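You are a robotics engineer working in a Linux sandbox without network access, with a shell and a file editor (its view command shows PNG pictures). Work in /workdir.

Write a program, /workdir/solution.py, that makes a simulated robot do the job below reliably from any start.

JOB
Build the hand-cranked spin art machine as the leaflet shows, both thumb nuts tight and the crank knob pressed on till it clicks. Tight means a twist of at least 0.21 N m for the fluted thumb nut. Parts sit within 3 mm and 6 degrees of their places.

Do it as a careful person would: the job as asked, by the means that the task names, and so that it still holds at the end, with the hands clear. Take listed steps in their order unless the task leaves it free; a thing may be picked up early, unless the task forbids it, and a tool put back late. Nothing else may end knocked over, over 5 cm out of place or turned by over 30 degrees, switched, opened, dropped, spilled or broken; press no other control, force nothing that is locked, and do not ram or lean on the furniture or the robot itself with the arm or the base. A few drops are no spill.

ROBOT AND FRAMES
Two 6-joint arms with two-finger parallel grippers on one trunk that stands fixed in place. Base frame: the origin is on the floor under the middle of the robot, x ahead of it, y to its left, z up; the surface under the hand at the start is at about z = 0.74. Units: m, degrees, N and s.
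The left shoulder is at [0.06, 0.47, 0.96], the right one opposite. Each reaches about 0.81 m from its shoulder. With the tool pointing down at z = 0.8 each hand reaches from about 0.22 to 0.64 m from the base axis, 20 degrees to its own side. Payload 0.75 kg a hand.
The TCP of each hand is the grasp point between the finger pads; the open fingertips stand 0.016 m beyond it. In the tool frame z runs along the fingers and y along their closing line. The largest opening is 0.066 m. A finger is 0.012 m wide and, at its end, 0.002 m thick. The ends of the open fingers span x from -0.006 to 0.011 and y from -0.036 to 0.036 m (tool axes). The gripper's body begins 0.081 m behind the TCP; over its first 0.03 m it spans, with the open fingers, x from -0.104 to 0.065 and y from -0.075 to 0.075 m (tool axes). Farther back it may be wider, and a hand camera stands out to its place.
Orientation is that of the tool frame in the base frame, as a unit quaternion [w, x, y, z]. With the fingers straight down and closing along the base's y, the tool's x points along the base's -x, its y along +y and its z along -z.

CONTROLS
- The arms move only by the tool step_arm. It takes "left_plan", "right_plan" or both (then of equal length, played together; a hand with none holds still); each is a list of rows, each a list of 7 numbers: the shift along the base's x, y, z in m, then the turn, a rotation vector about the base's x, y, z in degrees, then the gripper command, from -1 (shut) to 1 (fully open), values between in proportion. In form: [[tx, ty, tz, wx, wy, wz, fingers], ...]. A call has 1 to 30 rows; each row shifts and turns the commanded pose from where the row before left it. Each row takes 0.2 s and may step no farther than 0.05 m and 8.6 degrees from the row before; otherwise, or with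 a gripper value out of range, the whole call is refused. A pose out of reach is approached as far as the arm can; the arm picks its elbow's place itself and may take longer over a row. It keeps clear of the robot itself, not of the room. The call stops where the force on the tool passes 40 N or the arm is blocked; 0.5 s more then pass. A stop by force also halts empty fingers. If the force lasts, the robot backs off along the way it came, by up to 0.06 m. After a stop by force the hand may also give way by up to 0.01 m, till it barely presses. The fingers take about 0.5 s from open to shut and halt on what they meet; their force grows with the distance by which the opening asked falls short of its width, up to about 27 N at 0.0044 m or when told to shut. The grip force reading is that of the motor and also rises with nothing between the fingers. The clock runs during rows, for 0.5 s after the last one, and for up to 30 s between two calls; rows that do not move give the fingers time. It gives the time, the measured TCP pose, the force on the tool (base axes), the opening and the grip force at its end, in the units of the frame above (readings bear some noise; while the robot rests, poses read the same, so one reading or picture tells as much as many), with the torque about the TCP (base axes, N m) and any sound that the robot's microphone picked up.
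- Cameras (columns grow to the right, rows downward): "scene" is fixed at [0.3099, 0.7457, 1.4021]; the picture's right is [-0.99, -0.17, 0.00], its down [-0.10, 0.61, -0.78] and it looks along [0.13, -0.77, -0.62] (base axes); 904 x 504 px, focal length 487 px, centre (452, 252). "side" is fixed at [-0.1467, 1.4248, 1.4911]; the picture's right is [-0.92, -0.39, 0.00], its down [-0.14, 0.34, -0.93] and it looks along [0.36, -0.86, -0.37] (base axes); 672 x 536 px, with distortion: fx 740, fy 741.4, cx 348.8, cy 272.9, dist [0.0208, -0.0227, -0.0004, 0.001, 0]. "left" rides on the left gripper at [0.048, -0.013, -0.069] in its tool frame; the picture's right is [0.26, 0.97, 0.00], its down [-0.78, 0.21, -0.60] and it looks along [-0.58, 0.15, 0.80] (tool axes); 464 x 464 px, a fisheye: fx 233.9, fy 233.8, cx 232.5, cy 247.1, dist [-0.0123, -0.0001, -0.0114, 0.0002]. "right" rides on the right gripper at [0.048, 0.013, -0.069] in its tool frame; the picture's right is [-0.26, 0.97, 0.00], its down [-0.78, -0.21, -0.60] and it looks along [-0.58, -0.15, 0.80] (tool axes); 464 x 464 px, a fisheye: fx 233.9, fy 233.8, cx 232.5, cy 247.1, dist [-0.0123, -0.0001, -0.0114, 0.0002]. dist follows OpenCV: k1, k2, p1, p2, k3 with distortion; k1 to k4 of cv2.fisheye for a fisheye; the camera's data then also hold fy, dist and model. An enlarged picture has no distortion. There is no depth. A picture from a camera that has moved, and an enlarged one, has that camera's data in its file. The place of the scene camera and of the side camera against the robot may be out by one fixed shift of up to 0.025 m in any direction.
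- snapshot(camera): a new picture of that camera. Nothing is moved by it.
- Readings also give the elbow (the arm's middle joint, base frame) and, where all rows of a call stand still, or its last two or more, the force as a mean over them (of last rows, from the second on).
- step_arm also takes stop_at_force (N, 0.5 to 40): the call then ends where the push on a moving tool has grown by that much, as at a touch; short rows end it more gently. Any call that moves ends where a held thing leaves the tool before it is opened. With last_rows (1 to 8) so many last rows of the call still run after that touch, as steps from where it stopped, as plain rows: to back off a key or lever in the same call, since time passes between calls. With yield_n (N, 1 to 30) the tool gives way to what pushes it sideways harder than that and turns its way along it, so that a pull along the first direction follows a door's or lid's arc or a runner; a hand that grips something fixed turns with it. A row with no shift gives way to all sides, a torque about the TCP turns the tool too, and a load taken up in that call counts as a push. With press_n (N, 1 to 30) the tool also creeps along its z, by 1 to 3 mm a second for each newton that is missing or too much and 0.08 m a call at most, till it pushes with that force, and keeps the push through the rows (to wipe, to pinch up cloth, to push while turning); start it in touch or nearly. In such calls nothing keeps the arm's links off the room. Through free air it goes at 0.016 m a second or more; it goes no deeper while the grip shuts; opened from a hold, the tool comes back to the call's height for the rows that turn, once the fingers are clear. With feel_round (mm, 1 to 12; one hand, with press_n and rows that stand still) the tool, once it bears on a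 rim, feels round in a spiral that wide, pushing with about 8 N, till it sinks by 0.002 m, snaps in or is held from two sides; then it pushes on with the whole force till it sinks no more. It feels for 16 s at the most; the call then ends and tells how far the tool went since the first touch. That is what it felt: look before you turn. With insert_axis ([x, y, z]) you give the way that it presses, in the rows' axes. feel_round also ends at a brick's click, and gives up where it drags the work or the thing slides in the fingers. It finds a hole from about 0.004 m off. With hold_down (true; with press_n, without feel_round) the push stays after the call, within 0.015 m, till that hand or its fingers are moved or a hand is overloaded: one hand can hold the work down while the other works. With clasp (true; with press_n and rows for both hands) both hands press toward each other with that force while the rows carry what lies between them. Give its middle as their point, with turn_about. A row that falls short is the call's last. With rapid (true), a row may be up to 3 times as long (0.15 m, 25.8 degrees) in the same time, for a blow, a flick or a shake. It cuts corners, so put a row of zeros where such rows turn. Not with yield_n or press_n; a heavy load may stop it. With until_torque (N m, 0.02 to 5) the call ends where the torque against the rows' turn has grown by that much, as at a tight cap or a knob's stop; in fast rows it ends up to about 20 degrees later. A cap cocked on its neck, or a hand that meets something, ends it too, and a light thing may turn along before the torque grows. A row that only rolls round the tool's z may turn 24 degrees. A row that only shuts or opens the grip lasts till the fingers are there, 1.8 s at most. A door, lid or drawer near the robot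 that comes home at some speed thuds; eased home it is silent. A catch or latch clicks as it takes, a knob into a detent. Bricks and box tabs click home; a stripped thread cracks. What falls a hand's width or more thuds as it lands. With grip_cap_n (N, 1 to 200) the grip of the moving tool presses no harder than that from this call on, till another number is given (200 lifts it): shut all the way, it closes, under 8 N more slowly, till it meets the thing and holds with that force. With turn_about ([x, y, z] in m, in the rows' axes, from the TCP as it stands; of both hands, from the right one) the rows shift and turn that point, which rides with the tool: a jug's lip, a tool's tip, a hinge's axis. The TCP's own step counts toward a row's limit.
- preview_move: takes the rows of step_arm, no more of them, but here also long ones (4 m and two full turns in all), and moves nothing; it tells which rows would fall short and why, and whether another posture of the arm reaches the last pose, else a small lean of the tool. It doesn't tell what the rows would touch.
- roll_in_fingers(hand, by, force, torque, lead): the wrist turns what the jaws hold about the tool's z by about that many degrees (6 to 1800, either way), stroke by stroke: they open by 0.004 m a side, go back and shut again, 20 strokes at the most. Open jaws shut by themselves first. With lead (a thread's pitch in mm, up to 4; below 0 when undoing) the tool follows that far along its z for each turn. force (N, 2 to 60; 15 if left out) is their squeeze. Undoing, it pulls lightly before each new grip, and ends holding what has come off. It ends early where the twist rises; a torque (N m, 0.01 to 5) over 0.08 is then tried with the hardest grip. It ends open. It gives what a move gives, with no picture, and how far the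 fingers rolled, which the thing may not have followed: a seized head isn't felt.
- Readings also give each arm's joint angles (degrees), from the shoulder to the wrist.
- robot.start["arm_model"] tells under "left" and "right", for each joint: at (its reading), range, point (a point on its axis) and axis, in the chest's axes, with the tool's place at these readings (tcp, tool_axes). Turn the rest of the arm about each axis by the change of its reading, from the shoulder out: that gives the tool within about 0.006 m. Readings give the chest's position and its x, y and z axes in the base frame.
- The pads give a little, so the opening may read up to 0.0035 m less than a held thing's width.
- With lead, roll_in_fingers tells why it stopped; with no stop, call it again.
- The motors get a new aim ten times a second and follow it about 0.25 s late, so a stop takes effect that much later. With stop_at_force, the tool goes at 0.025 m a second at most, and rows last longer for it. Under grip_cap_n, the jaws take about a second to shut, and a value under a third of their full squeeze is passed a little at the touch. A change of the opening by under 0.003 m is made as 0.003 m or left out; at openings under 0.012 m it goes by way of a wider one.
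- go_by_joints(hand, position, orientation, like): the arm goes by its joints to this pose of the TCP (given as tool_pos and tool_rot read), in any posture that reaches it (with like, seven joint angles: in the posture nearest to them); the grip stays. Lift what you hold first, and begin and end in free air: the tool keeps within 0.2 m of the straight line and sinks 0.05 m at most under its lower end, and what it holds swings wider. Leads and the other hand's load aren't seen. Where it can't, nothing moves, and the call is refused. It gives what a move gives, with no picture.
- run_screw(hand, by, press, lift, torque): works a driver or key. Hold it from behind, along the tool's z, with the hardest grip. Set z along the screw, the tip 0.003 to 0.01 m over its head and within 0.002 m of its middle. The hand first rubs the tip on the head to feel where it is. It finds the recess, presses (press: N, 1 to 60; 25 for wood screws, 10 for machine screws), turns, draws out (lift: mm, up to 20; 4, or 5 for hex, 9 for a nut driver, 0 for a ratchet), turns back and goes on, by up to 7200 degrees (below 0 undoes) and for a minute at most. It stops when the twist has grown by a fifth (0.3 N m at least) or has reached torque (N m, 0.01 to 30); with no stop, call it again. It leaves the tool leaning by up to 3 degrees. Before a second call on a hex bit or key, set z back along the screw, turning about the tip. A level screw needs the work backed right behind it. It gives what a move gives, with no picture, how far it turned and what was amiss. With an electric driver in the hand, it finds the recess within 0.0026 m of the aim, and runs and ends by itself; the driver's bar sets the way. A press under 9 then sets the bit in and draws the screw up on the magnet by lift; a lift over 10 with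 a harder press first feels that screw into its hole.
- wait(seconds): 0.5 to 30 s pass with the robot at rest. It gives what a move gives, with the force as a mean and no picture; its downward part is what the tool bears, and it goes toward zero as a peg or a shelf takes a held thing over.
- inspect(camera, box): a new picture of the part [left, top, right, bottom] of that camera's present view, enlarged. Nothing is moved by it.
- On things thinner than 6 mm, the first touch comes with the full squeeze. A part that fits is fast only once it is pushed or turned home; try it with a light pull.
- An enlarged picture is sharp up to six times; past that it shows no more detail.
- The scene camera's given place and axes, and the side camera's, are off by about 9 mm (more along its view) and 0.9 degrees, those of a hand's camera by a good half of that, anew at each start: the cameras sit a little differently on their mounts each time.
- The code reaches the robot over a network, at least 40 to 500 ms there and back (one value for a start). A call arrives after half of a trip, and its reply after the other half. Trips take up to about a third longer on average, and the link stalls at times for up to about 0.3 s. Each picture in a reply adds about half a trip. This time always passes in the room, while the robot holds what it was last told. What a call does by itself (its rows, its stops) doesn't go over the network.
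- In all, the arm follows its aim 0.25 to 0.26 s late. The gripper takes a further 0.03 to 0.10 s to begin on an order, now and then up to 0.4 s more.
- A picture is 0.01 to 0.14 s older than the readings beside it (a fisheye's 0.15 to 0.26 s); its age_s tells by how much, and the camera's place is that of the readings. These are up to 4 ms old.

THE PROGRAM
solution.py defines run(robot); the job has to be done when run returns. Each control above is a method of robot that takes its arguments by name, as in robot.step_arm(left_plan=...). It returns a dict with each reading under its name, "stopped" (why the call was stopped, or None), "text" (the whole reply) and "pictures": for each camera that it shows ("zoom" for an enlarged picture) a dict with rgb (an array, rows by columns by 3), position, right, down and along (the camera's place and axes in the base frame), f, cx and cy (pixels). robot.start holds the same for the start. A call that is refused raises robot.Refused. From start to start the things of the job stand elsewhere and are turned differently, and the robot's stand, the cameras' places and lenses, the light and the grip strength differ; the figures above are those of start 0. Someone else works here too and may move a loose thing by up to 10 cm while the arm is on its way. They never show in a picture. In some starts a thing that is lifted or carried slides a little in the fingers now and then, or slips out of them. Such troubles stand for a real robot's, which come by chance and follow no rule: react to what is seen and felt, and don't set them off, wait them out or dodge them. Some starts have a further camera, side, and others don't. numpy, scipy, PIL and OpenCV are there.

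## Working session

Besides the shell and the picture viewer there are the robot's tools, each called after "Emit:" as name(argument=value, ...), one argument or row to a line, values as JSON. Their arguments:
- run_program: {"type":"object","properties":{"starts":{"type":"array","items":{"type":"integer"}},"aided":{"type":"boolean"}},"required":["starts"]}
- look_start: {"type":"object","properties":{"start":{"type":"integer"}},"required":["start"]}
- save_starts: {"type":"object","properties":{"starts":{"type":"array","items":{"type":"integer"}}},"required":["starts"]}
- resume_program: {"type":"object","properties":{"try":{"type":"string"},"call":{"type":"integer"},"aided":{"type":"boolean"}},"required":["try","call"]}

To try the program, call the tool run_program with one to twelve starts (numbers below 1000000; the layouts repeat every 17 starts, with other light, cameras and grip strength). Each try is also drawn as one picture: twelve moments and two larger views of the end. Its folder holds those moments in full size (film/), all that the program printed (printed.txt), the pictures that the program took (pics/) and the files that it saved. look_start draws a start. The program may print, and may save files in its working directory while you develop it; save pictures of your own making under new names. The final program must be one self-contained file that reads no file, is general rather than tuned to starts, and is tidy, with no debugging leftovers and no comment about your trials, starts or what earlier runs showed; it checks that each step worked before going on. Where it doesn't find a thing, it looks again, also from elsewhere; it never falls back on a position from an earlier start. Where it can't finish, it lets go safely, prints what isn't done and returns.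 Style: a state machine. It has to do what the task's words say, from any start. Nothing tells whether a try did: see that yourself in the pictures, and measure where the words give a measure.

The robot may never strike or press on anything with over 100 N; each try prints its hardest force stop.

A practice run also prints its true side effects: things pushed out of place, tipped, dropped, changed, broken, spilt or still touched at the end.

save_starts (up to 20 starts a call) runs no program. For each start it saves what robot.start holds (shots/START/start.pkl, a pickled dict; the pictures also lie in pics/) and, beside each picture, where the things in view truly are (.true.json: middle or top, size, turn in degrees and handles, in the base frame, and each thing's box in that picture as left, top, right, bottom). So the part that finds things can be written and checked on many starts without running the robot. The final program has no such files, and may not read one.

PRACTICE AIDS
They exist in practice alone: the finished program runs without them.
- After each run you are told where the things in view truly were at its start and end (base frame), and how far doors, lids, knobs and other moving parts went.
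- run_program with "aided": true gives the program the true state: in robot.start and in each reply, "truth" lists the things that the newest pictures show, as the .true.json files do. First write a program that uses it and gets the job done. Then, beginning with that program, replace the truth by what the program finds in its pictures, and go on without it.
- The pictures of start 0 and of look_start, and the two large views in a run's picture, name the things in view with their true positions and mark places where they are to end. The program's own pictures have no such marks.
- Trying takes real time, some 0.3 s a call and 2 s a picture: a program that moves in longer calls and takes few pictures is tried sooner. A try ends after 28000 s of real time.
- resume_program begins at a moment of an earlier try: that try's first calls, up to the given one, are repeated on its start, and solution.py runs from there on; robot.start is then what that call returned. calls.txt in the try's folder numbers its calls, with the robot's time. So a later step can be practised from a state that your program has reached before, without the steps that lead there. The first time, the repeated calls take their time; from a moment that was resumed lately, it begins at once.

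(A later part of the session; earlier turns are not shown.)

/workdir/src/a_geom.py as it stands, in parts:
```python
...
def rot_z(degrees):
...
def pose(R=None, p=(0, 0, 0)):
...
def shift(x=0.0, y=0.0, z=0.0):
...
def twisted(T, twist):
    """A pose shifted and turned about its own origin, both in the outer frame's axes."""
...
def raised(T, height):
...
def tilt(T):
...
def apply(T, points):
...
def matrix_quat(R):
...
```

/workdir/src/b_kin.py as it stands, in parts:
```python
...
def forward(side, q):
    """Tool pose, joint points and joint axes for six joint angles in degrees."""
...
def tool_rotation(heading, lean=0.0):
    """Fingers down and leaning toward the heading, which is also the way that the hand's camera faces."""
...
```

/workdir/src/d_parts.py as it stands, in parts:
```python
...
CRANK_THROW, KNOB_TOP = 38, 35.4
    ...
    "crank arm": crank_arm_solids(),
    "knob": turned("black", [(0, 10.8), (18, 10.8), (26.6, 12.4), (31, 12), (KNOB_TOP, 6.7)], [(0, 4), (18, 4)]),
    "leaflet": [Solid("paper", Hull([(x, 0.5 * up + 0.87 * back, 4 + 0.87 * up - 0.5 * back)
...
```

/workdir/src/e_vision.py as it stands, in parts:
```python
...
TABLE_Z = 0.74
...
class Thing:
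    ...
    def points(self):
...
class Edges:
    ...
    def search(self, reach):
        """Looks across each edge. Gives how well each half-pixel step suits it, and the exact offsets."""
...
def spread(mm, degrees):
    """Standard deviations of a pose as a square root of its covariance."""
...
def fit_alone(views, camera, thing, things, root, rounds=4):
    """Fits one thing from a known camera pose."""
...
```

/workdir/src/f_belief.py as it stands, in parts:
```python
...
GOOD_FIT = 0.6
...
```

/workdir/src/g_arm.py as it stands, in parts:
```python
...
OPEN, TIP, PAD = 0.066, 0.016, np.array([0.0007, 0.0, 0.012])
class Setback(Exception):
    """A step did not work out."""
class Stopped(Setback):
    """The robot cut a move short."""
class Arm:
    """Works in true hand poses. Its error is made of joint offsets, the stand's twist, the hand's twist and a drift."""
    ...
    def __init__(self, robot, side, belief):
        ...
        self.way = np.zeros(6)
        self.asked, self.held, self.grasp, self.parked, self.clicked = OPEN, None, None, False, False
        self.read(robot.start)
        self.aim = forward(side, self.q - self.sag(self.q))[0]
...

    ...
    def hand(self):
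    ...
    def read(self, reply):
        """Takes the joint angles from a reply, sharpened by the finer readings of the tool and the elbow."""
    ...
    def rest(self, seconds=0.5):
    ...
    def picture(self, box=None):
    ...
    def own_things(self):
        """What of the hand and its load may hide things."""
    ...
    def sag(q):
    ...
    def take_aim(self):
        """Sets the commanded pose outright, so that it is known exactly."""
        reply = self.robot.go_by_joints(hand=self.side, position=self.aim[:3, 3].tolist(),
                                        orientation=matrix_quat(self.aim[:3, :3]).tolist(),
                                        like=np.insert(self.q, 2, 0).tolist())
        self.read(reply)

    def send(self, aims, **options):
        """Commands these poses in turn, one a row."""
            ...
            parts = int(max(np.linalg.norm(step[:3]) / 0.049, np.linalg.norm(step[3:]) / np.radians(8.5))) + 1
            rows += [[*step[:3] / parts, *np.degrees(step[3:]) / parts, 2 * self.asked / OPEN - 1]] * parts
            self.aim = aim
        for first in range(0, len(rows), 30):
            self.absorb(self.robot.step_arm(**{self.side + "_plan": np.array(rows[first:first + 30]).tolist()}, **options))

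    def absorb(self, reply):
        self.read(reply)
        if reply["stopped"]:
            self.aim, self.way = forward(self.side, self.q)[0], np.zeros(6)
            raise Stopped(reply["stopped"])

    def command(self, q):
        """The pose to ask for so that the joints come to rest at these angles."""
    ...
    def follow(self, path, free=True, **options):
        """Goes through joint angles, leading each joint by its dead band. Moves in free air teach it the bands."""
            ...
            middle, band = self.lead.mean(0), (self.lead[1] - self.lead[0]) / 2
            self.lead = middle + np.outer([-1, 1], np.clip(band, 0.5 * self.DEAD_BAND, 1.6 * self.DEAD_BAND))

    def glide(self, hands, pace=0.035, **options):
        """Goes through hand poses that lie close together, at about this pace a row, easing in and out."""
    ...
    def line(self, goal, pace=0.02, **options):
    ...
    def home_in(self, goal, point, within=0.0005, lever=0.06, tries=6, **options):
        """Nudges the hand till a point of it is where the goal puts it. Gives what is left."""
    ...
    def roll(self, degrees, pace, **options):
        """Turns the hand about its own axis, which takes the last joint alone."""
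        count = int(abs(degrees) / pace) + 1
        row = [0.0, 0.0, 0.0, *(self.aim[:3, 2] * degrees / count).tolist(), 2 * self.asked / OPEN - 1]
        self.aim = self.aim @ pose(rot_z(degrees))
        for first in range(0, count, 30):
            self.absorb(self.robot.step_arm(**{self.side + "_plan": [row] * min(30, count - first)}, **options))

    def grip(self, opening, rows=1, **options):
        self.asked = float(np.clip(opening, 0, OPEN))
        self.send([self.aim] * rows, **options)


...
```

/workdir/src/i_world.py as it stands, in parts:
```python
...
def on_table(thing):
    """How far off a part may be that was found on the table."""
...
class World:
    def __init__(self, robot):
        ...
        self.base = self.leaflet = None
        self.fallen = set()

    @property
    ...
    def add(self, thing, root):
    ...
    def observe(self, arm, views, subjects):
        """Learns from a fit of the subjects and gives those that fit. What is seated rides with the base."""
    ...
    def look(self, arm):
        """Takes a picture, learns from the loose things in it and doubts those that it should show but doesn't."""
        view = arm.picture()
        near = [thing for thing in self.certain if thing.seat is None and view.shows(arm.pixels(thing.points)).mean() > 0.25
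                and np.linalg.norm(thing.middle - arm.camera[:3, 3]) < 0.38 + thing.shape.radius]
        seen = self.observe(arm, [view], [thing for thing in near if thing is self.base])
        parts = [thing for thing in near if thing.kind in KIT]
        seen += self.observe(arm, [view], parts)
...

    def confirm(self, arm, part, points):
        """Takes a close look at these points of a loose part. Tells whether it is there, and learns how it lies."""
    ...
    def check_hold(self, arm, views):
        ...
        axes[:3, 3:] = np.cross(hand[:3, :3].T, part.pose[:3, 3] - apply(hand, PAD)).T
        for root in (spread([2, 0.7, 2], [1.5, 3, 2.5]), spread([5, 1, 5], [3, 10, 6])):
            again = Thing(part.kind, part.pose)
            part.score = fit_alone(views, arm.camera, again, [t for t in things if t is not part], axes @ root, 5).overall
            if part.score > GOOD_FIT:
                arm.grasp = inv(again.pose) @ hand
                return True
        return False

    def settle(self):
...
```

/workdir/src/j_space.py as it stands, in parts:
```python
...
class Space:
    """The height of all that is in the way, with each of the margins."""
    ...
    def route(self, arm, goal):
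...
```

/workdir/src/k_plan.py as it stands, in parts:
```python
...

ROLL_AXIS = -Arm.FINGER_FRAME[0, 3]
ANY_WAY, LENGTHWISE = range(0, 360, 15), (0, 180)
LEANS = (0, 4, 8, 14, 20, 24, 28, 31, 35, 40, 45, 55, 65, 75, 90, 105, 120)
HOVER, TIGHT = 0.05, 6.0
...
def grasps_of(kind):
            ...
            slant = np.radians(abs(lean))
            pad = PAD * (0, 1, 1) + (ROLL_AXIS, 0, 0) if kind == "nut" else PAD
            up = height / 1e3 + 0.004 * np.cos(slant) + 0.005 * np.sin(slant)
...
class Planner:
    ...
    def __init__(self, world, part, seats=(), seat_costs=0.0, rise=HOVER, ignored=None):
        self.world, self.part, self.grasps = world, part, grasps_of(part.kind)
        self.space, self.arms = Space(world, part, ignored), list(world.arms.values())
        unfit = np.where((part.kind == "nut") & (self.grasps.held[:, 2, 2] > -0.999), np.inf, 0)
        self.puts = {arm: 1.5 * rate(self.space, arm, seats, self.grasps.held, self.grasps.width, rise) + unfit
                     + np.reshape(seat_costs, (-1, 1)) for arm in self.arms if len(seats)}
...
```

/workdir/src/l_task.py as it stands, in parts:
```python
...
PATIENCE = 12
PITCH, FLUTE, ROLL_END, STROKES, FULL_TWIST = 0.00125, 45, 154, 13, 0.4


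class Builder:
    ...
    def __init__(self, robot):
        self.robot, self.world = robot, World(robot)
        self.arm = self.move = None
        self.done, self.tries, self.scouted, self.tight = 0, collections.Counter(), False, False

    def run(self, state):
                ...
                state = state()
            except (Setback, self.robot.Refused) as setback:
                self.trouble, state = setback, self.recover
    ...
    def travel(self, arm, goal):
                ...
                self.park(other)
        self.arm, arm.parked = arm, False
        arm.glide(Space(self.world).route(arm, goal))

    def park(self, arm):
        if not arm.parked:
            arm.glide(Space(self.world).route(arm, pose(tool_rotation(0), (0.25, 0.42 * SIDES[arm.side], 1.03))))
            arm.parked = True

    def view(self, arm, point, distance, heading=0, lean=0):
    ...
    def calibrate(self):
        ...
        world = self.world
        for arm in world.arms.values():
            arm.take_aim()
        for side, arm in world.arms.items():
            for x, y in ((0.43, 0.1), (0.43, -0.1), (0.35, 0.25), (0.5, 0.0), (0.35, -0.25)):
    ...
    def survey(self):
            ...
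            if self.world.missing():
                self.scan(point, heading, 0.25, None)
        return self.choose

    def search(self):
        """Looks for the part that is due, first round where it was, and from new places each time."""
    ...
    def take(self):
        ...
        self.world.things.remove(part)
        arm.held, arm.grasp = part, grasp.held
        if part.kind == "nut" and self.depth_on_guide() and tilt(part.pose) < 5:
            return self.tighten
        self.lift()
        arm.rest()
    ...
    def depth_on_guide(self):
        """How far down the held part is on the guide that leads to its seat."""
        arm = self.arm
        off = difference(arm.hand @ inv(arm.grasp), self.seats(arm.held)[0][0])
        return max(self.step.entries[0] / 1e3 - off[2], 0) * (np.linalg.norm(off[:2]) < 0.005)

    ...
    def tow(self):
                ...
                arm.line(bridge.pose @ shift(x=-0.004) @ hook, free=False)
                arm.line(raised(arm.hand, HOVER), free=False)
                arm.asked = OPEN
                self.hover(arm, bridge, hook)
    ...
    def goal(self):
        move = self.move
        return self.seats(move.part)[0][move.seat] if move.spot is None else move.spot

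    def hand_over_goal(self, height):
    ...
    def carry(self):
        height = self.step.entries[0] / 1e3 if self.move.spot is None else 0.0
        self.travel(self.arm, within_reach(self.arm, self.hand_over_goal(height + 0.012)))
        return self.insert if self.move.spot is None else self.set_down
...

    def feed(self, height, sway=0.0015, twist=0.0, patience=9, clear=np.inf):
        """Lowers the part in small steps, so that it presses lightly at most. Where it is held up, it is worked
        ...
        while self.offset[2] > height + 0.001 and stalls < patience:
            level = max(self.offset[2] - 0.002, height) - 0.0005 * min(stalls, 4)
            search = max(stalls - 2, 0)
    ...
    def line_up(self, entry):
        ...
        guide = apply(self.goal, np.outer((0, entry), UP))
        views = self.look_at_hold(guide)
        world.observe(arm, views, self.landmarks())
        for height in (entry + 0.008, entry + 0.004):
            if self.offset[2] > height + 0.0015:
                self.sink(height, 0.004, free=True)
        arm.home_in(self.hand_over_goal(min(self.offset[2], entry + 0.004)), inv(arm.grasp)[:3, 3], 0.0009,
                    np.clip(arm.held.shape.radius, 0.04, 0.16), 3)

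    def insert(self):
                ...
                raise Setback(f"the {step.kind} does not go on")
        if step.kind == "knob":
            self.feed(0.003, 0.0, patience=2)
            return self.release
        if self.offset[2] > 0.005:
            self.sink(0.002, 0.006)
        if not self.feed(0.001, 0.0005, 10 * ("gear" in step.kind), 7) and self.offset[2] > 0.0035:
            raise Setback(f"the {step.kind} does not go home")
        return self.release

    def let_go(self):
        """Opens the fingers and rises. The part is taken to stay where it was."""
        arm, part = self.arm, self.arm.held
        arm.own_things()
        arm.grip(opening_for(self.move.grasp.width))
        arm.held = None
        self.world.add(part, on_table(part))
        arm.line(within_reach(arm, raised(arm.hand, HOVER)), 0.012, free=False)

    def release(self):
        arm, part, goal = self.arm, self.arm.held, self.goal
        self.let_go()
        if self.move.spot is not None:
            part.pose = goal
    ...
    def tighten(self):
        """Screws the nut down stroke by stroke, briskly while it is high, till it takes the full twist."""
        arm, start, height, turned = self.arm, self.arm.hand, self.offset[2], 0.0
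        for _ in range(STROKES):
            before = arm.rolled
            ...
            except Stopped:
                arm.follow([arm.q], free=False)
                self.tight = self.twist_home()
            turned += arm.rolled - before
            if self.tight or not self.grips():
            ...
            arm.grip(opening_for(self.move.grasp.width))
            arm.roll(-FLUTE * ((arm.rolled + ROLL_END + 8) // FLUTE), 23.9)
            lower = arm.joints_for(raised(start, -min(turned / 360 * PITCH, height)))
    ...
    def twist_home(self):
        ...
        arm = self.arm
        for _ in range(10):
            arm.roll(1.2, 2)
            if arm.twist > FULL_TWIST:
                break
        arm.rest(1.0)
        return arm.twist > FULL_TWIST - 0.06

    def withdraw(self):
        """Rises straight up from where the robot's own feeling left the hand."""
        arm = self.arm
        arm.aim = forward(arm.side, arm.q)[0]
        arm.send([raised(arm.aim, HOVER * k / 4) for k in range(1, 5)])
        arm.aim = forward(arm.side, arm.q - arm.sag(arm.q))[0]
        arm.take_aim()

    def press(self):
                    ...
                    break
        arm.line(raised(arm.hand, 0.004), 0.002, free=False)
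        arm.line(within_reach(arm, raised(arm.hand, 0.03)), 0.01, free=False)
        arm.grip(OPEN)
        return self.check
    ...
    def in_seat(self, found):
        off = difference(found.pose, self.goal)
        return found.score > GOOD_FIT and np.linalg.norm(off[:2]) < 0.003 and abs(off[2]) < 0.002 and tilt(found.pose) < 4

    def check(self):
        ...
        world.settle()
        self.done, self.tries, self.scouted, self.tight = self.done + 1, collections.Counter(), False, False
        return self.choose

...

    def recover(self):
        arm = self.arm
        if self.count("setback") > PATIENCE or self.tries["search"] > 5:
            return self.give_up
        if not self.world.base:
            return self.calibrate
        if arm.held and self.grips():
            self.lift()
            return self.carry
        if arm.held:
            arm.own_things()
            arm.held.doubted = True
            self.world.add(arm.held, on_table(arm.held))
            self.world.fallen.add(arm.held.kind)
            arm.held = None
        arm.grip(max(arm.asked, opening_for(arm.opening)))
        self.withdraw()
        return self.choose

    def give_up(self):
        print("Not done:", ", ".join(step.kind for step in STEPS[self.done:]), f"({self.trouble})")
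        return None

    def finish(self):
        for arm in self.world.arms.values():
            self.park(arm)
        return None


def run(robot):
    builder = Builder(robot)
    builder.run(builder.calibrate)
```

View /workdir/dev/m.png

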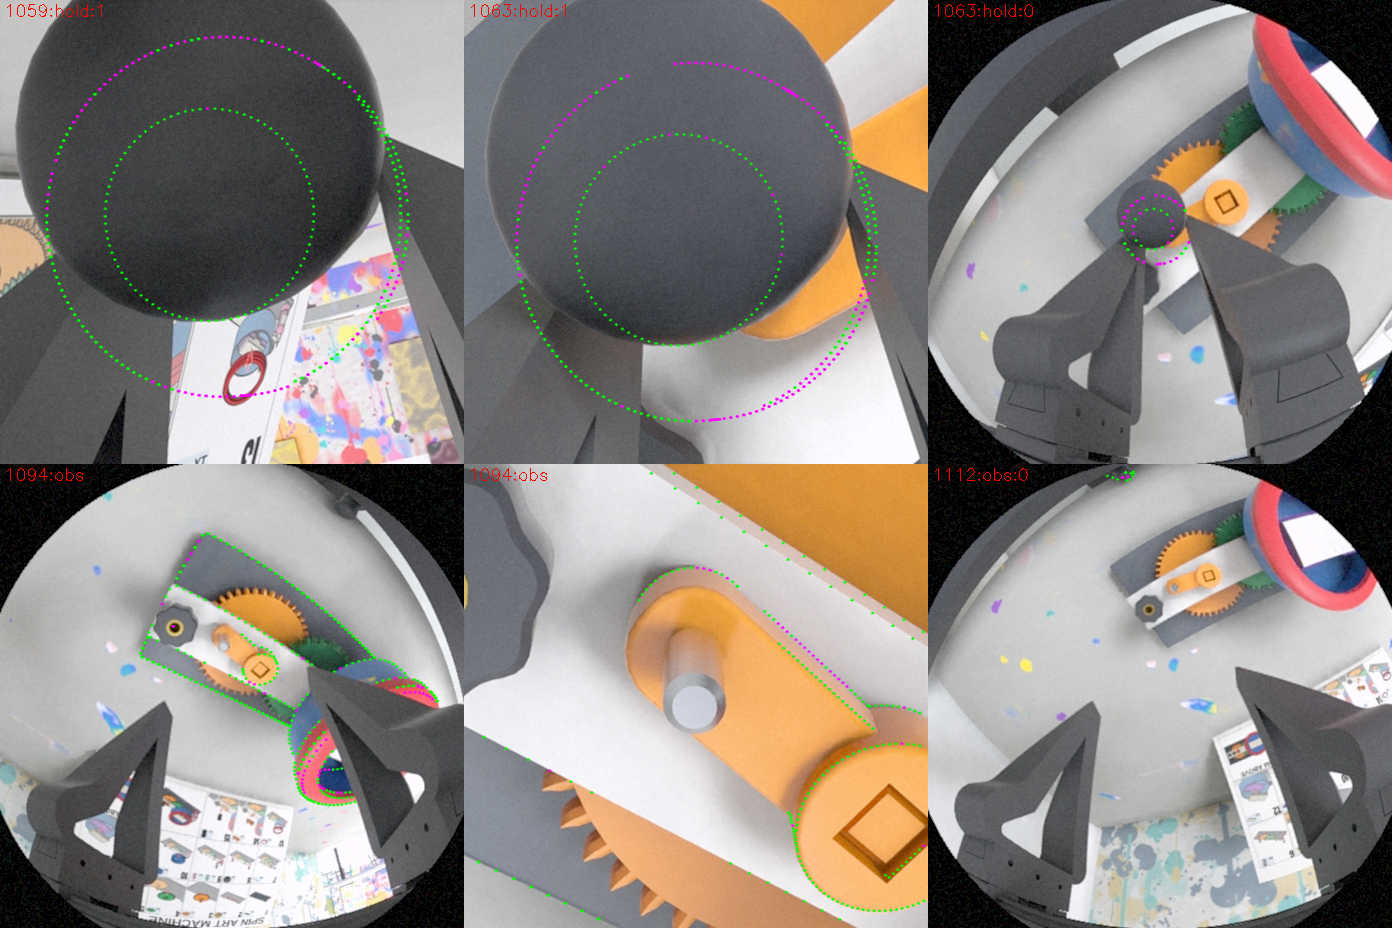

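```bash
cd /workdir; for s in 4 6 8 12; do grep -A60 "INSERT 18" runs/025_start$s/log.txt | grep -E "hold|feed" | sed 's/  */ /g' | cut -c1-200; done; echo; python3 - <<'E'
import re,glob,collections
H=collections.defaultdict(list); A=collections.defaultdict(list)
for f in glob.glob('/workdir/runs/025*/log.txt'):
    kind=None
    for l in open(f):
        m=re.match(r'\d+ \d+s ([A-Z_]+) \d+ (.*)',l)
        if m: kind=m[2]
        m=re.search(r'hold \w+ (\d+)',l)
        if m: H[kind].append(int(m[1]))
for k,v in H.items(): v=sorted(v); print(k,v[:6],'med',v[len(v)//2])
E
cat src/e_vision.py | sed -n '150,310p'
```

```text
1093 1571s hold True 79 moved(tool) [-0.6 0. -0.2 -0.2 -0.3 0.1] open 20.5
1100 1583s feed to 9.8 True (0.3 -0.2|17.4)(-0.3 -0.1|15.5)(-0.8 -0.1|13.5)(-0.6 -0.1|11.1)(0.1 0.5|9.5) [-0. 0.2 0.1] F [2.9 1.4 2.4]
1103 1587s feed to 3.0 True (-0.1 -0.6|6.6)(-1.3 -0.3|4.5)(-0.2 -0.1|3.3) [-0.2 0.5 0.4] F [0.7 0.3 3.6]
1183 1456s hold True 85 moved(tool) [-0. 0. -0.1 0.2 -0.6 0. ] open 20.8
1194 1468s feed to 9.8 True (1.4 1.2|17.1)(0.1 0.1|15.5)(1.3 0.5|15.4)(0.4 0.0|13.3)(0.3 0.0|13.2)(0.5 0.4|13.0)(-0.7 -0.4|10.1) [-0.8 1.4 -0.1] F [-8.8 -7.3 0.6]
1198 1472s feed to 3.0 True (0.3 0.4|8.4)(1.3 0.9|8.2)(-0.0 -0.0|6.1)(0.2 0.0|3.5) [-0.7 1.6 0.2] F [-18.4 -12.7 -0.8]
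1107 1684s hold True 84 moved(tool) [-0.1 -0.1 0.1 0.1 -0. 0.2] open 21.6
1115 1696s feed to 9.8 True (1.3 0.1|14.0)(-0.9 -0.9|12.4)(1.5 -0.2|10.0) [-0.7 -0. 0.5] F [3.3 0.5 2.2]
1119 1701s feed to 3.0 True (-1.1 -0.5|7.4)(0.2 -0.5|5.7)(0.0 -0.7|5.0)(0.4 -0.2|2.4) [-0.6 -0.1 0.2] F [-5.3 -1.8 3.2]
1041 1446s hold True 78 moved(tool) [ 0. 0. -0.1 0. -0.2 0. ] open 21.7
1048 1456s feed to 9.8 True (0.2 0.4|17.2)(-0.4 -0.0|14.8)(2.0 0.5|13.4)(0.6 0.2|11.9)(-0.4 -0.4|9.4) [-0.2 0.4 0.1] F [-10.2 -5. 3.9]
1051 1459s feed to 3.0 True (-0.0 0.4|7.7)(0.4 -0.4|4.9)(0.4 0.1|3.9) [0.1 0.1 0.3] F [-5.3 -2.4 2.8]

bush [66, 72, 74, 76, 77, 77] med 85
crank gear [84, 85, 86, 86, 86, 86] med 88
double gear [75, 76, 77, 77, 79, 80] med 84
spindle gear [86, 87, 88, 89, 89, 89] med 90
pillar [74, 75, 79, 81, 83, 84] med 92
bridge [62, 63, 70, 70, 70, 70] med 85
nut [73, 75, 78, 78, 79, 80] med 87
teal bottle [65, 69, 70, 71, 72, 73] med 80
pink bottle [66, 69, 70, 72, 76, 77] med 82
bowl [80, 81, 82, 83, 83, 83] med 85
cradle [78, 80, 82, 85, 87, 87] med 91
canvas [72, 76, 81, 82, 83, 85] med 92
ring [68, 69, 69, 69, 71, 74] med 84
crank arm [73, 74, 75, 76, 78, 79] med 83
knob [50, 64, 78, 79, 80, 84] med 87
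        plain = (colour[0] == colour[1]) & (colour[2] == colour[3]) & (colour > 0).all(0)
        border = colour[1] != colour[2]
        crease = ~border & ((bends[1] < 0.85) | jumps[1]) & (bends[0] > 0.8) & (bends[2] > 0.8)
        shade = SHADE[colour[1:3]] * (0.72 + 0.28 * normal[1:3, :, 2])
        contrast = np.log((shade[1] + 1e-3) / (shade[0] + 1e-3)) * (shade > 0).all(0)
        faint = border & (shade > 0).all(0) & (np.abs(contrast) < 0.14)
        keep = []
        for k in range(len(subjects)):
            own = np.flatnonzero(plain & (border | crease) & ~faint & (found[:, 6] == k))
            keep.append(own[np.linspace(0, len(own) - 1, min(len(own), most)).astype(int)])
        keep = np.concatenate(keep)
        self.points, self.owner = found[keep, :3], found[keep, 6].astype(int)
        self.pixels, self.across = pixels[keep], across[keep]
        self.before, self.after, self.border = colour[1][keep], colour[2][keep], border[keep]
        self.rises = np.sign(contrast[keep]) * self.border
        self.cools = np.diff(colour[1:3, keep] == COLOURS.index("slate"), axis=0)[0] * -self.rises * \
            (SHADE[colour[1:3, keep]].max(0) >= 1)
        moved = [view.project(apply(back, self.points + 1e-5 * axis)) for axis in np.eye(3)]
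        self.gain = np.stack([((m - self.pixels) * self.across).sum(1) / 1e-5 for m in moved], 1)
        self.slack = np.hypot(1.1, 0.00025 * np.linalg.norm(self.gain, axis=1))

    def search(self, reach):
        """Looks across each edge. Gives how well each half-pixel step suits it, and the exact offsets."""
        steps = np.arange(-2 * int(reach) - 7, 2 * int(reach) + 8) / 2
        where = self.pixels[:, None] + steps[None, :, None] * self.across[:, None]
        beside = 0.8 * self.across[:, None, ::-1] * [1, -1]
        rgb = np.clip(sum(self.view.sample(where + k * beside) for k in (-1, 0, 1)) / 3, 0, 255)
        change = rgb[:, 2:] - rgb[:, :-2]
        light = change @ np.array([0.3, 0.59, 0.11], np.float32)
        slope = np.sqrt(light ** 2 + 0.15 * ((change - light[..., None]) ** 2).sum(-1))
        left, mid, right = slope[:, 3:-5], slope[:, 4:-4], slope[:, 5:-3]
        hue, sat, value = hue_sat_value(rgb)
        fits = []
        for colours, part in ((self.before, np.s_[1:-9]), (self.after, np.s_[9:-1])):
            fit = np.ones_like(mid)
            for c in np.unique(colours):
                rows = colours == c
                fit[rows] = likeness(COLOURS[c], hue[rows, part], sat[rows, part])
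                if COLOURS[c] in GLOSSY:
                    fit[rows] = np.maximum(fit[rows], 0.5 * (sat[rows, part] < 0.25))
            fits.append(0.04 + 0.96 * fit)
        ratio = np.log((value[:, 9:-1] + 8) / (value[:, 1:-9] + 8))
        order = np.where(self.rises[:, None] == 0, 1, np.clip(0.1 + self.rises[:, None] * ratio / 0.08, 0.04, 1))
        blue = np.log((rgb[..., 2] + 8) / (rgb[..., 0] + 8))
        cooler = np.clip(self.cools[:, None] * (blue[:, 9:-1] - blue[:, 1:-9]) / 0.06, 0.1, 1)
        order = np.where(self.cools[:, None] == 0, order, cooler * (0.6 + 0.4 * order))
        floor = np.where(self.border, 0.05, 0.025)[:, None] * value[:, 5:-5] + 1.5
        strength = mid ** 2 / (mid ** 2 + floor ** 2)
        strength = strength * np.minimum(1, (mid / np.maximum(ndimage.maximum_filter1d(mid, 13), 1e-6)) ** 2 * 1.5)
        shown = self.view.shows(where[:, 5:-5].reshape(-1, 2), 2).reshape(mid.shape)
        between = np.clip(0.25 * (left - right) / np.minimum(left - 2 * mid + right, -1e-6), -0.3, 0.3)
        return (mid >= left) * (mid > right) * shown * strength * fits[0] * fits[1] * order, steps[5:-5] + between


def spread(mm, degrees):
    """Standard deviations of a pose as a square root of its covariance."""
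    return np.diag(np.r_[np.broadcast_to(mm, 3) / 1e3, np.radians(np.broadcast_to(degrees, 3))])


def rarity(edges, owner, count):
    """Weights for edge points: the few that fix a direction count for more than the many along a straight edge."""
    points, gain = (np.vstack([getattr(e, name) for e in edges]) for name in ("points", "gain"))
    gain = gain / np.maximum(np.linalg.norm(gain, axis=1, keepdims=True), 1e-9)
    weight = np.ones(len(points))
    for k in range(count):
        own = owner == k
        if own.sum() > 12:
            arm = points[own] - points[own].mean(0)
            J = np.c_[gain[own], np.cross(arm, gain[own]) / np.sqrt((arm ** 2).sum(1).mean())]
            leverage = (J @ np.linalg.inv(J.T @ J + 0.01 * len(J) * np.eye(6)) * J).sum(1)
            weight[own] = np.minimum(leverage / leverage.mean(), 3)
    return weight


def vote(score, J, trust):
    """A coarse search along the directions in which the prediction is least sure. Gives the step and its grain."""
    u, s, vt = np.linalg.svd(J, full_matrices=False)
    sway = s / np.sqrt(len(J))
    count = int(min((sway > 1.0).sum(), 3))
    if count == 0:
        return np.zeros(J.shape[1]), 1.5
    grain = max(1.2, np.prod(5.2 * sway[:count]) ** (1 / count) / (17, 34, 17)[count - 1], *sway[count:count + 1] * 0.7)
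    grids = [np.arange(-int(2.6 * w / grain), int(2.6 * w / grain) + 1) * grain / w for w in sway[:count]]
    tries = np.stack(np.meshgrid(*grids), -1).reshape(-1, count)
    tries = tries[(tries ** 2).sum(1) <= 2.9 ** 2]
    rows = np.linspace(0, len(J) - 1, min(len(J), 300)).astype(int)
    wide = np.minimum(ndimage.gaussian_filter1d(score[rows], 2 * grain, mode="constant") * 5 * grain, 1)
    index = np.rint(2 * tries @ (u[rows, :count] * s[:count]).T + score.shape[1] // 2).astype(int)
    total = wide[np.arange(len(rows)), np.clip(index, 0, score.shape[1] - 1)] @ trust[rows] / trust[rows].sum()
    return tries[np.argmax(total - 0.004 * (tries ** 2).sum(1))] @ vt[:count], 1.3 * grain


class Fit:
    """Moves the camera and the subjects till their edges lie on those in the views, which share one camera pose.

    The root spans the twists that are deemed possible: six rows for the camera, then six for each subject.
    The riders are things that move with the camera."""

    def __init__(self, views, camera, subjects, things, root, rounds=4, start=0.0, riders=()):
        self.camera, self.subjects, self.root, self.sway = camera, subjects, root, 0.0
        self.value, self.covariance = np.zeros(root.shape[1]), np.eye(root.shape[1])
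        self.support, self.count = np.zeros(len(subjects)), np.zeros(len(subjects))
        self.advance(self.value + start)
        grain = 1.5
        for turn in range(rounds):
            scene = things + [Thing(rider.kind, self.camera @ inv(camera) @ rider.pose, rider.shape) for rider in riders]
            edges = [e for e in (Edges(view, self.camera, subjects, scene) for view in views) if len(e.points)]
            if sum(len(e.points) for e in edges) < 6:
                return
            J = np.vstack([self.columns(e) for e in edges]) @ root
            self.sway = np.percentile(np.linalg.norm(J, axis=1), 90)
            reach = 3 + 2 * grain if turn else np.clip(3 * self.sway, 5, 70)
            score, offset = (np.vstack(part) for part in zip(*(e.search(reach) for e in edges)))
            owner = np.concatenate([e.owner for e in edges])
            trust = np.concatenate([np.where(e.border, 1.0, 0.5) for e in edges]) * rarity(edges, owner, len(subjects))
            step = np.zeros(len(self.value))
            if not turn:
                step, grain = vote(score, J, trust)
            best = np.argsort(-score, axis=1)[:, :8]
            score, offset = np.take_along_axis(score, best, 1), np.take_along_axis(offset, best, 1)
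            self.count = np.bincount(owner, trust, len(subjects))
            share = trust * np.minimum(INDEPENDENT_EDGES / self.count[owner], 1)
            for width in np.geomspace(grain, max(grain / 2.5, 0.6), 8):
                miss = offset - (J @ step)[:, None]
                near = score * np.exp(-0.5 * (miss / width) ** 2)
                weight = near / (near.sum(1, keepdims=True) + 0.15) * share[:, None] / (0.5 + 0.4 * width) ** 2
                information = J.T @ (J * weight.sum(1)[:, None]) + np.eye(len(step))
                step += np.linalg.solve(information, J.T @ (weight * miss).sum(1) - self.value - step)
            self.advance(step)
            self.covariance = np.linalg.inv(information)
            slack = np.concatenate([e.slack for e in edges])[:, None]
            match = np.minimum((score * np.exp(-0.5 * ((offset - (J @ step)[:, None]) / slack) ** 2)).max(1) * 2, 1)
            self.support = np.bincount(owner, match * trust, len(subjects)) / np.maximum(self.count, 1)
            moved = np.sqrt(np.mean((J @ step) ** 2))
            if moved < 0.4 and grain < 1.6:
                return
            grain = max(grain / 2, 1.0, min(moved / 4, 4))

    @property
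    def overall(self):
        return self.support @ self.count / max(self.count.sum(), 20)

    def columns(self, edges):
        """How far each edge point moves across its edge for each twist."""
        J = np.zeros((len(edges.points), len(self.subjects) + 1, 6))
        origins = np.array([thing.pose[:3, 3] for thing in self.subjects])[edges.owner]
        J[:, 0] = -np.c_[edges.gain, np.cross(edges.points - self.camera[:3, 3], edges.gain)]
        J[np.arange(len(J)), edges.owner + 1] = np.c_[edges.gain, np.cross(edges.points - origins, edges.gain)]
        return J.reshape(len(J), -1)

    def advance(self, step):
        self.value += step
        twists = (self.root @ step).reshape(-1, 6)
        self.camera = twisted(self.camera, twists[0])
        for thing, twist in zip(self.subjects, twists[1:]):
            thing.correct(twist)


def fit_alone(views, camera, thing, things, root, rounds=4):
    """Fits one thing from a known camera pose."""
    return Fit(views, camera, [thing], [thing, *(t for t in things if t is not thing)], np.vstack([0 * root, root]), rounds)
```

```bash
cd /workdir; cp -r src dev/src_025; python3 - <<'E'
import re
def sub(f,a,b,n=1):
    s=open(f).read(); assert s.count(a)>=1,(f,a); assert n!=1 or s.count(a)==1,(f,a,s.count(a)); open(f,'w').write(s.replace(a,b))
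g='src/g_arm.py'
sub(g,'''        self.asked, self.held, self.grasp, self.parked, self.clicked = OPEN, None, None, False, False
''','''        self.asked, self.held, self.grasp = OPEN, None, None
        self.parked, self.clicked, self.astray = False, False, True
''')
sub(g,'''        """Sets the commanded pose outright, so that it is known exactly."""
        reply = self.robot.go_by_joints(hand=self.side, position=self.aim[:3, 3].tolist(),
                                        orientation=matrix_quat(self.aim[:3, :3]).tolist(),
                                        like=np.insert(self.q, 2, 0).tolist())
        self.read(reply)
''','''        """Once track of the commanded pose is lost, sets it outright to where the hand is."""
        if self.astray:
            self.lead, self.way = np.outer([-1, 1], self.DEAD_BAND), np.zeros(6)
            aim = self.command(np.maximum(self.q, (-180, -180, 30, -180, -180, -180)))
            self.read(self.robot.go_by_joints(hand=self.side, position=aim[:3, 3].tolist(),
                                              orientation=matrix_quat(aim[:3, :3]).tolist(),
                                              like=np.insert(self.q, 2, 0).tolist()))
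            self.aim, self.astray = aim, False
''')
sub(g,'''            rows += [[*step[:3] / parts, *np.degrees(step[3:]) / parts, 2 * self.asked / OPEN - 1]] * parts
            self.aim = aim
        for first in range(0, len(rows), 30):
            self.absorb(self.robot.step_arm(**{self.side + "_plan": np.array(rows[first:first + 30]).tolist()}, **options))

    def absorb(self, reply):
        self.read(reply)
        if reply["stopped"]:
            self.aim, self.way = forward(self.side, self.q)[0], np.zeros(6)
            raise Stopped(reply["stopped"])
''','''            rows += [np.r_[step[:3], np.degrees(step[3:])] / parts] * parts
            self.aim = aim
        if not self.play(rows, **options):
            raise Stopped("the arm does not get there")

    def play(self, rows, **options):
        """Plays shifts and turns with the opening that is asked. Tells whether no row fell short."""
        rows = np.c_[rows, np.full(len(rows), 2 * self.asked / OPEN - 1)]
        for first in range(0, len(rows), 30):
            reply = self.robot.step_arm(**{self.side + "_plan": rows[first:first + 30].tolist()}, **options)
            self.read(reply)
            if reply["stopped"] or "out of reach" in reply["text"]:
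                self.aim, self.way, self.astray = forward(self.side, self.q)[0], np.zeros(6), True
                if reply["stopped"]:
                    raise Stopped(reply["stopped"])
                return False
        return True
''')
sub(g,'''            self.lead = middle + np.outer([-1, 1], np.clip(band, 0.5 * self.DEAD_BAND, 1.6 * self.DEAD_BAND))
''','''            self.lead = middle + np.outer([-1, 1], np.clip(band, 0.5 * self.DEAD_BAND, 1.6 * self.DEAD_BAND))
            self.astray |= np.abs(middle).max() > 1.2
''')
sub(g,'''        row = [0.0, 0.0, 0.0, *(self.aim[:3, 2] * degrees / count).tolist(), 2 * self.asked / OPEN - 1]
        self.aim = self.aim @ pose(rot_z(degrees))
        for first in range(0, count, 30):
            self.absorb(self.robot.step_arm(**{self.side + "_plan": [row] * min(30, count - first)}, **options))

    def grip(self, opening, rows=1, **options):
        self.asked = float(np.clip(opening, 0, OPEN))
        self.send([self.aim] * rows, **options)
''','''        self.aim = self.aim @ pose(rot_z(degrees))
        self.play([np.r_[0, 0, 0, self.aim[:3, 2] * degrees / count]] * count, **options)

    def grip(self, opening):
        self.asked = float(np.clip(opening, 0, OPEN))
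        self.play(np.zeros((1, 6)))
''')
w='src/i_world.py'
sub(w,'''        for root in (spread([2, 0.7, 2], [1.5, 3, 2.5]), spread([5, 1, 5], [3, 10, 6])):
            again = Thing(part.kind, part.pose)
            part.score = fit_alone(views, arm.camera, again, [t for t in things if t is not part], axes @ root, 5).overall
            if part.score > GOOD_FIT:
                arm.grasp = inv(again.pose) @ hand
                return True
        return False
''','''        near, wide = axes @ spread([2, 0.7, 2], [1.5, 3, 2.5]), axes @ spread([4, 1, 4], [3, 9, 6])
        slides = [sign * 1.4 * wide[:, k] for k in (4, 0, 2) for sign in (-1, 1)]
        best, part.score = None, 0.0
        for root, slide in ((near, 0), (wide, 0), *((wide, slide) for slide in slides)):
            again = Thing(part.kind, twisted(part.pose, np.zeros(6) + slide))
            score = fit_alone(views, arm.camera, again, [t for t in things if t is not part], root, 5).overall
            if score > part.score + 0.06:
                best, part.score = again, score
            if part.score > 0.8:
                break
        if part.score > GOOD_FIT:
            arm.grasp = inv(best.pose) @ hand
        return part.score > GOOD_FIT
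''')
sub(w,'''        self.fallen = set()
''','''        self.fallen, self.setbacks = set(), 0
''')
k='src/k_plan.py'
sub(k,'''        self.world, self.part, self.grasps = world, part, grasps_of(part.kind)
''','''        grasps = grasps_of(part.kind)
        whim = 0.3 * min(world.setbacks, 6) * np.random.default_rng(world.setbacks).random(len(grasps.cost))
        self.world, self.part, self.grasps = world, part, grasps._replace(cost=grasps.cost + whim)
''')
sub(k,'''        unfit = np.where((part.kind == "nut") & (self.grasps.held[:, 2, 2] > -0.999), np.inf, 0)
''','''        lean = np.degrees(np.arccos(np.clip(-grasps.held[:, 2, 2], -1, 1))) * (part.kind == "nut")
        unfit = np.where(lean < 9, lean / 2, np.inf)
''')
sub(k,'''ROLL_AXIS = -Arm.FINGER_FRAME[0, 3]
''','''ON_AXIS = np.array([-Arm.FINGER_FRAME[0, 3], 0, PAD[2]])
''')
sub(k,'''PAD * (0, 1, 1) + (ROLL_AXIS, 0, 0) if''','''ON_AXIS if''')
t='src/l_task.py'
sub(t,'''PITCH, FLUTE, ROLL_END, STROKES, FULL_TWIST = 0.00125, 45, 154, 13, 0.4
''','''PITCH, FLUTE, ROLL_END, STROKES = 0.00125, 45, 154, 13
FULL_TWIST, LASTING_TWIST = 0.4, 0.3
HALF_TOOTH = 13
''')
sub(t,'''        self.arm = self.move = None
        self.done, self.tries, self.scouted, self.tight = 0, collections.Counter(), False, False
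''','''        self.arm = self.move = self.trouble = None
        self.begin(0)

    def begin(self, done):
        self.done, self.tries, self.world.setbacks = done, collections.Counter(), 0
        self.scouted, self.tight, self.spin = False, False, 0.0
''')
sub(t,'''        self.done, self.tries, self.scouted, self.tight = self.done + 1, collections.Counter(), False, False
''','''        self.begin(self.done + 1)
''')
sub(t,'''            except (Setback, self.robot.Refused) as setback:''','''            except (Setback, self.robot.Refused, np.linalg.LinAlgError) as setback:''')
sub(t,'''        self.arm, arm.parked = arm, False
        arm.glide(Space(self.world).route(arm, goal))

    def park(self, arm):
        if not arm.parked:
            arm.glide(Space(self.world).route(arm, pose(tool_rotation(0), (0.25, 0.42 * SIDES[arm.side], 1.03))))
            arm.parked = True
''','''        self.fly(arm, goal)

    def fly(self, arm, goal):
        self.arm, arm.parked = arm, False
        arm.take_aim()
        arm.glide(Space(self.world).route(arm, goal))

    def park(self, arm):
        if not arm.parked:
            self.fly(arm, pose(tool_rotation(0), (0.25, 0.42 * SIDES[arm.side], 1.03)))
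            arm.parked = True

    def rise(self, height=HOVER, pace=0.012):
        self.arm.line(within_reach(self.arm, raised(self.arm.hand, height)), pace, free=False)
''')
sub(t,'''        for arm in world.arms.values():
            arm.take_aim()
''','')
sub(t,'''        arm.picture()
        if not self.world.confirm(arm, part, self.round_pad(part, grasp)):
''','''        view = arm.picture()
        if part.seat is not None:
            self.world.observe(arm, [view], self.landmarks())
        elif not self.world.confirm(arm, part, self.round_pad(part, grasp)):
''')
sub(t,'''        arm.held, arm.grasp = part, grasp.held
''','''        arm.held, arm.grasp = part, grasp.held
        if part.points[:, 2].min() < TABLE_Z + 0.004:
            part.home = part.pose
''')
sub(t,'''        arm = self.arm
        arm.line(within_reach(arm, raised(arm.hand, 0.015 + self.depth_on_guide())), 0.008, free=False)
''','''        self.rise(0.015 + self.depth_on_guide(), 0.008)
''')
sub(t,'''                arm.line(raised(arm.hand, HOVER), free=False)
''','''                self.rise()
''')
sub(t,'''        return self.seats(move.part)[0][move.seat] if move.spot is None else move.spot
''','''        return self.seats(move.part)[0][move.seat] @ pose(rot_z(self.spin)) if move.spot is None else move.spot
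''')
sub(t,'''        height = self.step.entries[0] / 1e3 if self.move.spot is None else 0.0
''','''        self.spin, height = 0.0, self.step.entries[0] / 1e3 if self.move.spot is None else 0.0
''')
sub(t,'''patience=9, clear=np.inf):''','''patience=9, clear=np.inf, stride=0.002):''')
sub(t,'''max(self.offset[2] - 0.002, height)''','''max(self.offset[2] - stride, height)''')
sub(t,'''        views = self.look_at_hold(guide)
        world.observe(arm, views, self.landmarks())
''','''        views = self.look_at_hold(guide)
        if arm.held.score < GOOD_FIT and self.count("unclear") <= 2:
            raise Setback(f"it is unclear how the {arm.held.kind} is held")
        world.observe(arm, views, self.landmarks())
''')
sub(t,'''        arm.home_in(self.hand_over_goal(min(self.offset[2], entry + 0.004)), inv(arm.grasp)[:3, 3], 0.0009,
                    np.clip(arm.held.shape.radius, 0.04, 0.16), 3)
''','''        self.centre(min(self.offset[2], entry + 0.004), free=True)

    def centre(self, height, free=False):
        arm = self.arm
        arm.home_in(self.hand_over_goal(height), inv(arm.grasp)[:3, 3], 0.0009, np.clip(arm.held.shape.radius, 0.04, 0.16), 3,
                    free=free)

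    def ease(self):
        """Frees a part that is held up on its guide: lifts it a little, sets it straight and turns a gear's teeth on."""
        height = self.offset[2] + 0.003
        self.sink(height)
        self.arm.rest()
        self.look_at_hold()
        if "gear" in self.step.kind:
            self.spin += np.sign(self.arm.rolled) * HALF_TOOTH / self.count("spin") ** 0.5
        self.sink(height)
        self.centre(height)
''')
sub(t,'''        if step.kind == "knob":
            self.feed(0.003, 0.0, patience=2)
            return self.release
        if self.offset[2] > 0.005:
            self.sink(0.002, 0.006)
        if not self.feed(0.001, 0.0005, 10 * ("gear" in step.kind), 7) and self.offset[2] > 0.0035:
            raise Setback(f"the {step.kind} does not go home")
        return self.release

    def let_go(self):
        """Opens the fingers and rises. The part is taken to stay where it was."""
        arm, part = self.arm, self.arm.held
        arm.own_things()
        arm.grip(opening_for(self.move.grasp.width))
        arm.held = None
        self.world.add(part, on_table(part))
        arm.line(within_reach(arm, raised(arm.hand, HOVER)), 0.012, free=False)

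    def release(self):
        arm, part, goal = self.arm, self.arm.held, self.goal
        self.let_go()
''','''        low = 0.003 if step.kind == "knob" else 0.001
        for attempt in range(3):
            if attempt:
                self.ease()
            self.feed(low, 0.0005, patience=4, stride=0.002 if step.kind == "knob" else 0.004)
            if self.offset[2] < low + 0.0025:
                return self.release
        raise Setback(f"the {step.kind} does not go home")

    def hand_over(self):
        """The held part is taken to stay where it is."""
        arm = self.arm
        arm.own_things()
        self.world.add(arm.held, on_table(arm.held))
        arm.held = None

    def let_go(self):
        self.arm.grip(opening_for(self.move.grasp.width))
        self.rise()

    def release(self):
        arm, part, goal = self.arm, self.arm.held, self.goal
        self.hand_over()
        self.let_go()
''')
sub(t,'''        arm, start, height, turned = self.arm, self.arm.hand, self.offset[2], 0.0
''','''        arm, height, turned = self.arm, self.offset[2], 0.0
        start = shift(*(self.goal[:3, 3] - apply(arm.hand, ON_AXIS))[:2]) @ arm.hand
        self.hand_over()
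''')
sub(t,'''                arm.follow([arm.q], free=False)
                self.tight = self.twist_home()
''','''                self.tight = self.grips() and self.twist_home()
''')
sub(t,'''            arm.roll(-FLUTE * ((arm''','''            arm.take_aim()
            arm.roll(-FLUTE * ((arm''')
sub(t,'''        for _ in range(10):
            arm.roll(1.2, 2)
            if arm.twist > FULL_TWIST:
                break
        arm.rest(1.0)
        return arm.twist > FULL_TWIST - 0.06

    def withdraw(self):
        """Rises straight up from where the robot's own feeling left the hand."""
        arm = self.arm
        arm.aim = forward(arm.side, arm.q)[0]
        arm.send([raised(arm.aim, HOVER * k / 4) for k in range(1, 5)])
        arm.aim = forward(arm.side, arm.q - arm.sag(arm.q))[0]
        arm.take_aim()
''','''        for _ in range(14):
            arm.roll(1.2, 2)
            if arm.twist > FULL_TWIST:
                arm.rest(1.0)
                if arm.twist > LASTING_TWIST:
                    return True
        return False
''')
sub(t,'''        arm.line(raised(arm.hand, 0.004), 0.002, free=False)
        arm.line(within_reach(arm, raised(arm.hand, 0.03)), 0.01, free=False)
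''','''        self.rise(0.004, 0.002)
        self.rise(0.03)
''')
sub(t,'''        return found.score > GOOD_FIT and np.linalg.norm(off[:2]) < 0.003 and abs(off[2]) < 0.002 and tilt(found.pose) < 4''',
'''        return found.score > GOOD_FIT and np.linalg.norm(off[:2]) < 0.003 and tilt(found.pose) < 4 \\
            and abs(off[2]) < (0.003 if self.tight else 0.002)''')
sub(t,'''            arm.line(within_reach(arm, raised(arm.hand, HOVER)), 0.012, free=False)

    # -- ends''','''            self.rise()

    # -- ends''')
s=open(t).read()
a=s.index('    def recover(self):'); b=s.index('def run(robot):')
s=s[:a]+'''    def recover(self):
        """Gets the hand free after a setback. A held part is tried again, and now and then taken anew."""
        arm, world = self.arm, self.world
        world.setbacks += 1
        if world.setbacks > PATIENCE or self.tries["search"] > 5:
            return self.give_up
        if arm and arm.held and self.grips():
            self.lift()
            return self.put_back if self.count("retry") % 3 == 0 or arm.held.score < GOOD_FIT else self.carry
        if arm and arm.held:
            arm.held.doubted = True
            world.fallen.add(arm.held.kind)
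            self.hand_over()
        if arm:
            arm.grip(max(arm.asked, opening_for(arm.opening)))
            self.rise()
        return self.choose if self.surveyed else self.calibrate

    def put_back(self):
        self.move = self.move._replace(spot=self.move.part.home)
        return self.carry

    def give_up(self):
        """Tells what is not done, and sets down what is held."""
        left = [step.kind for step in STEPS[self.done:]] or ["lining up the crank and the cradle"]
        print(f"Not done: {', '.join(left)} ({self.trouble})")
        arm = self.arm
        with contextlib.suppress(Setback, self.robot.Refused):
            if arm and arm.held and arm.held.home is not None:
                self.lift()
                self.put_back()
                self.carry()
                self.set_down()
        with contextlib.suppress(Setback, self.robot.Refused):
            if arm:
                if arm.held:
                    self.hand_over()
                arm.grip(max(arm.asked, opening_for(arm.opening)))
                self.rise()
        return self.finish

    def finish(self):
        for arm in 2 * list(self.world.arms.values()):
            with contextlib.suppress(Setback, self.robot.Refused):
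                self.park(arm)


'''+s[b:]
s=s.replace('''        self.arm = self.move = self.trouble = None
''','''        self.arm = self.move = self.trouble = None
        self.surveyed = False
''').replace('''                self.scan(point, heading, 0.25, None)
        return self.choose
''','''                self.scan(point, heading, 0.25, None)
        self.surveyed = True
        return self.choose
''')
open(t,'w').write(s)
sub('src/d_parts.py','(26.6, 12.4), (31, 12), (KNOB_TOP, 6.7)]','(26.6, 12.4), (30, 12.25), (32.3, 11), (34.2, 8.6), (KNOB_TOP, 5)]')
E
grep -n "class Thing" -A22 src/e_vision.py; cat dev/rf.py
```

```text
75:class Thing:
76-    def __init__(self, kind, at=None, shape=None):
77-        self.kind, self.shape, self.pose = kind, shape or SHAPES[kind], at
78-        self.seat, self.doubted, self.score, self.square = None, False, 0.0, 0.0
79-
80-    @property
81-    def middle(self):
82-        return apply(self.pose, self.shape.centre)
83-
84-    @property
85-    def points(self):
86-        return apply(self.pose, self.shape.points)
87-
88-    def correct(self, twist):
89-        self.pose = twisted(self.pose, twist)
90-
91-
92-def hand_things(hand, opening):
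93-    """The fingers and the palm."""
94-    return [*(Thing("finger", hand @ shift(y=side * opening / 2), FINGERS[side]) for side in (-1, 1)),
95-            Thing("palm", hand, PALM)]
96-
97-
"""rf.py RUN kind n[:tag][:view] ... : refit one kind with present code -> dev/m.png"""
from fv import *
run,kind=sys.argv[1:3]; F=pickle.load(open('/workdir/runs/%s/fits.pkl'%run,'rb')); ims=[]; sc=float(os.environ.get('S',1))
for a in sys.argv[3:]:
    n,tag,vi=(a.split(':')+['',''])[:3]
    f=[f for f in F if f['n']==int(n) and f['tag'].startswith(tag) and any(k==kind for k,_,_ in f['sub'])][-1]; subs=mk(f['sub']); th=subs+mk(f['things']); t=[t for t in subs if t.kind==kind][0]
    V=[pic(run,*v) for v in f['views']]; b=t.pose
    r=e_vision.fit_alone(V,f['camera'],t,th,spread(2,float(os.environ.get('D',1.5))),6); print(a,'%.2f'%r.overall,r.count,tw(difference(t.pose,b)))
    for k,v in enumerate(V):
        if vi=='' or int(vi)==k: ims.append(cv2.putText(overlay(v,f['camera'],[t],th,scale=sc*464/v.rgb.shape[0],gamma=.6,spacing=6),a,(4,16),0,.55,(255,0,0),1))
sheet(ims,int(os.environ.get('C',3)))
```

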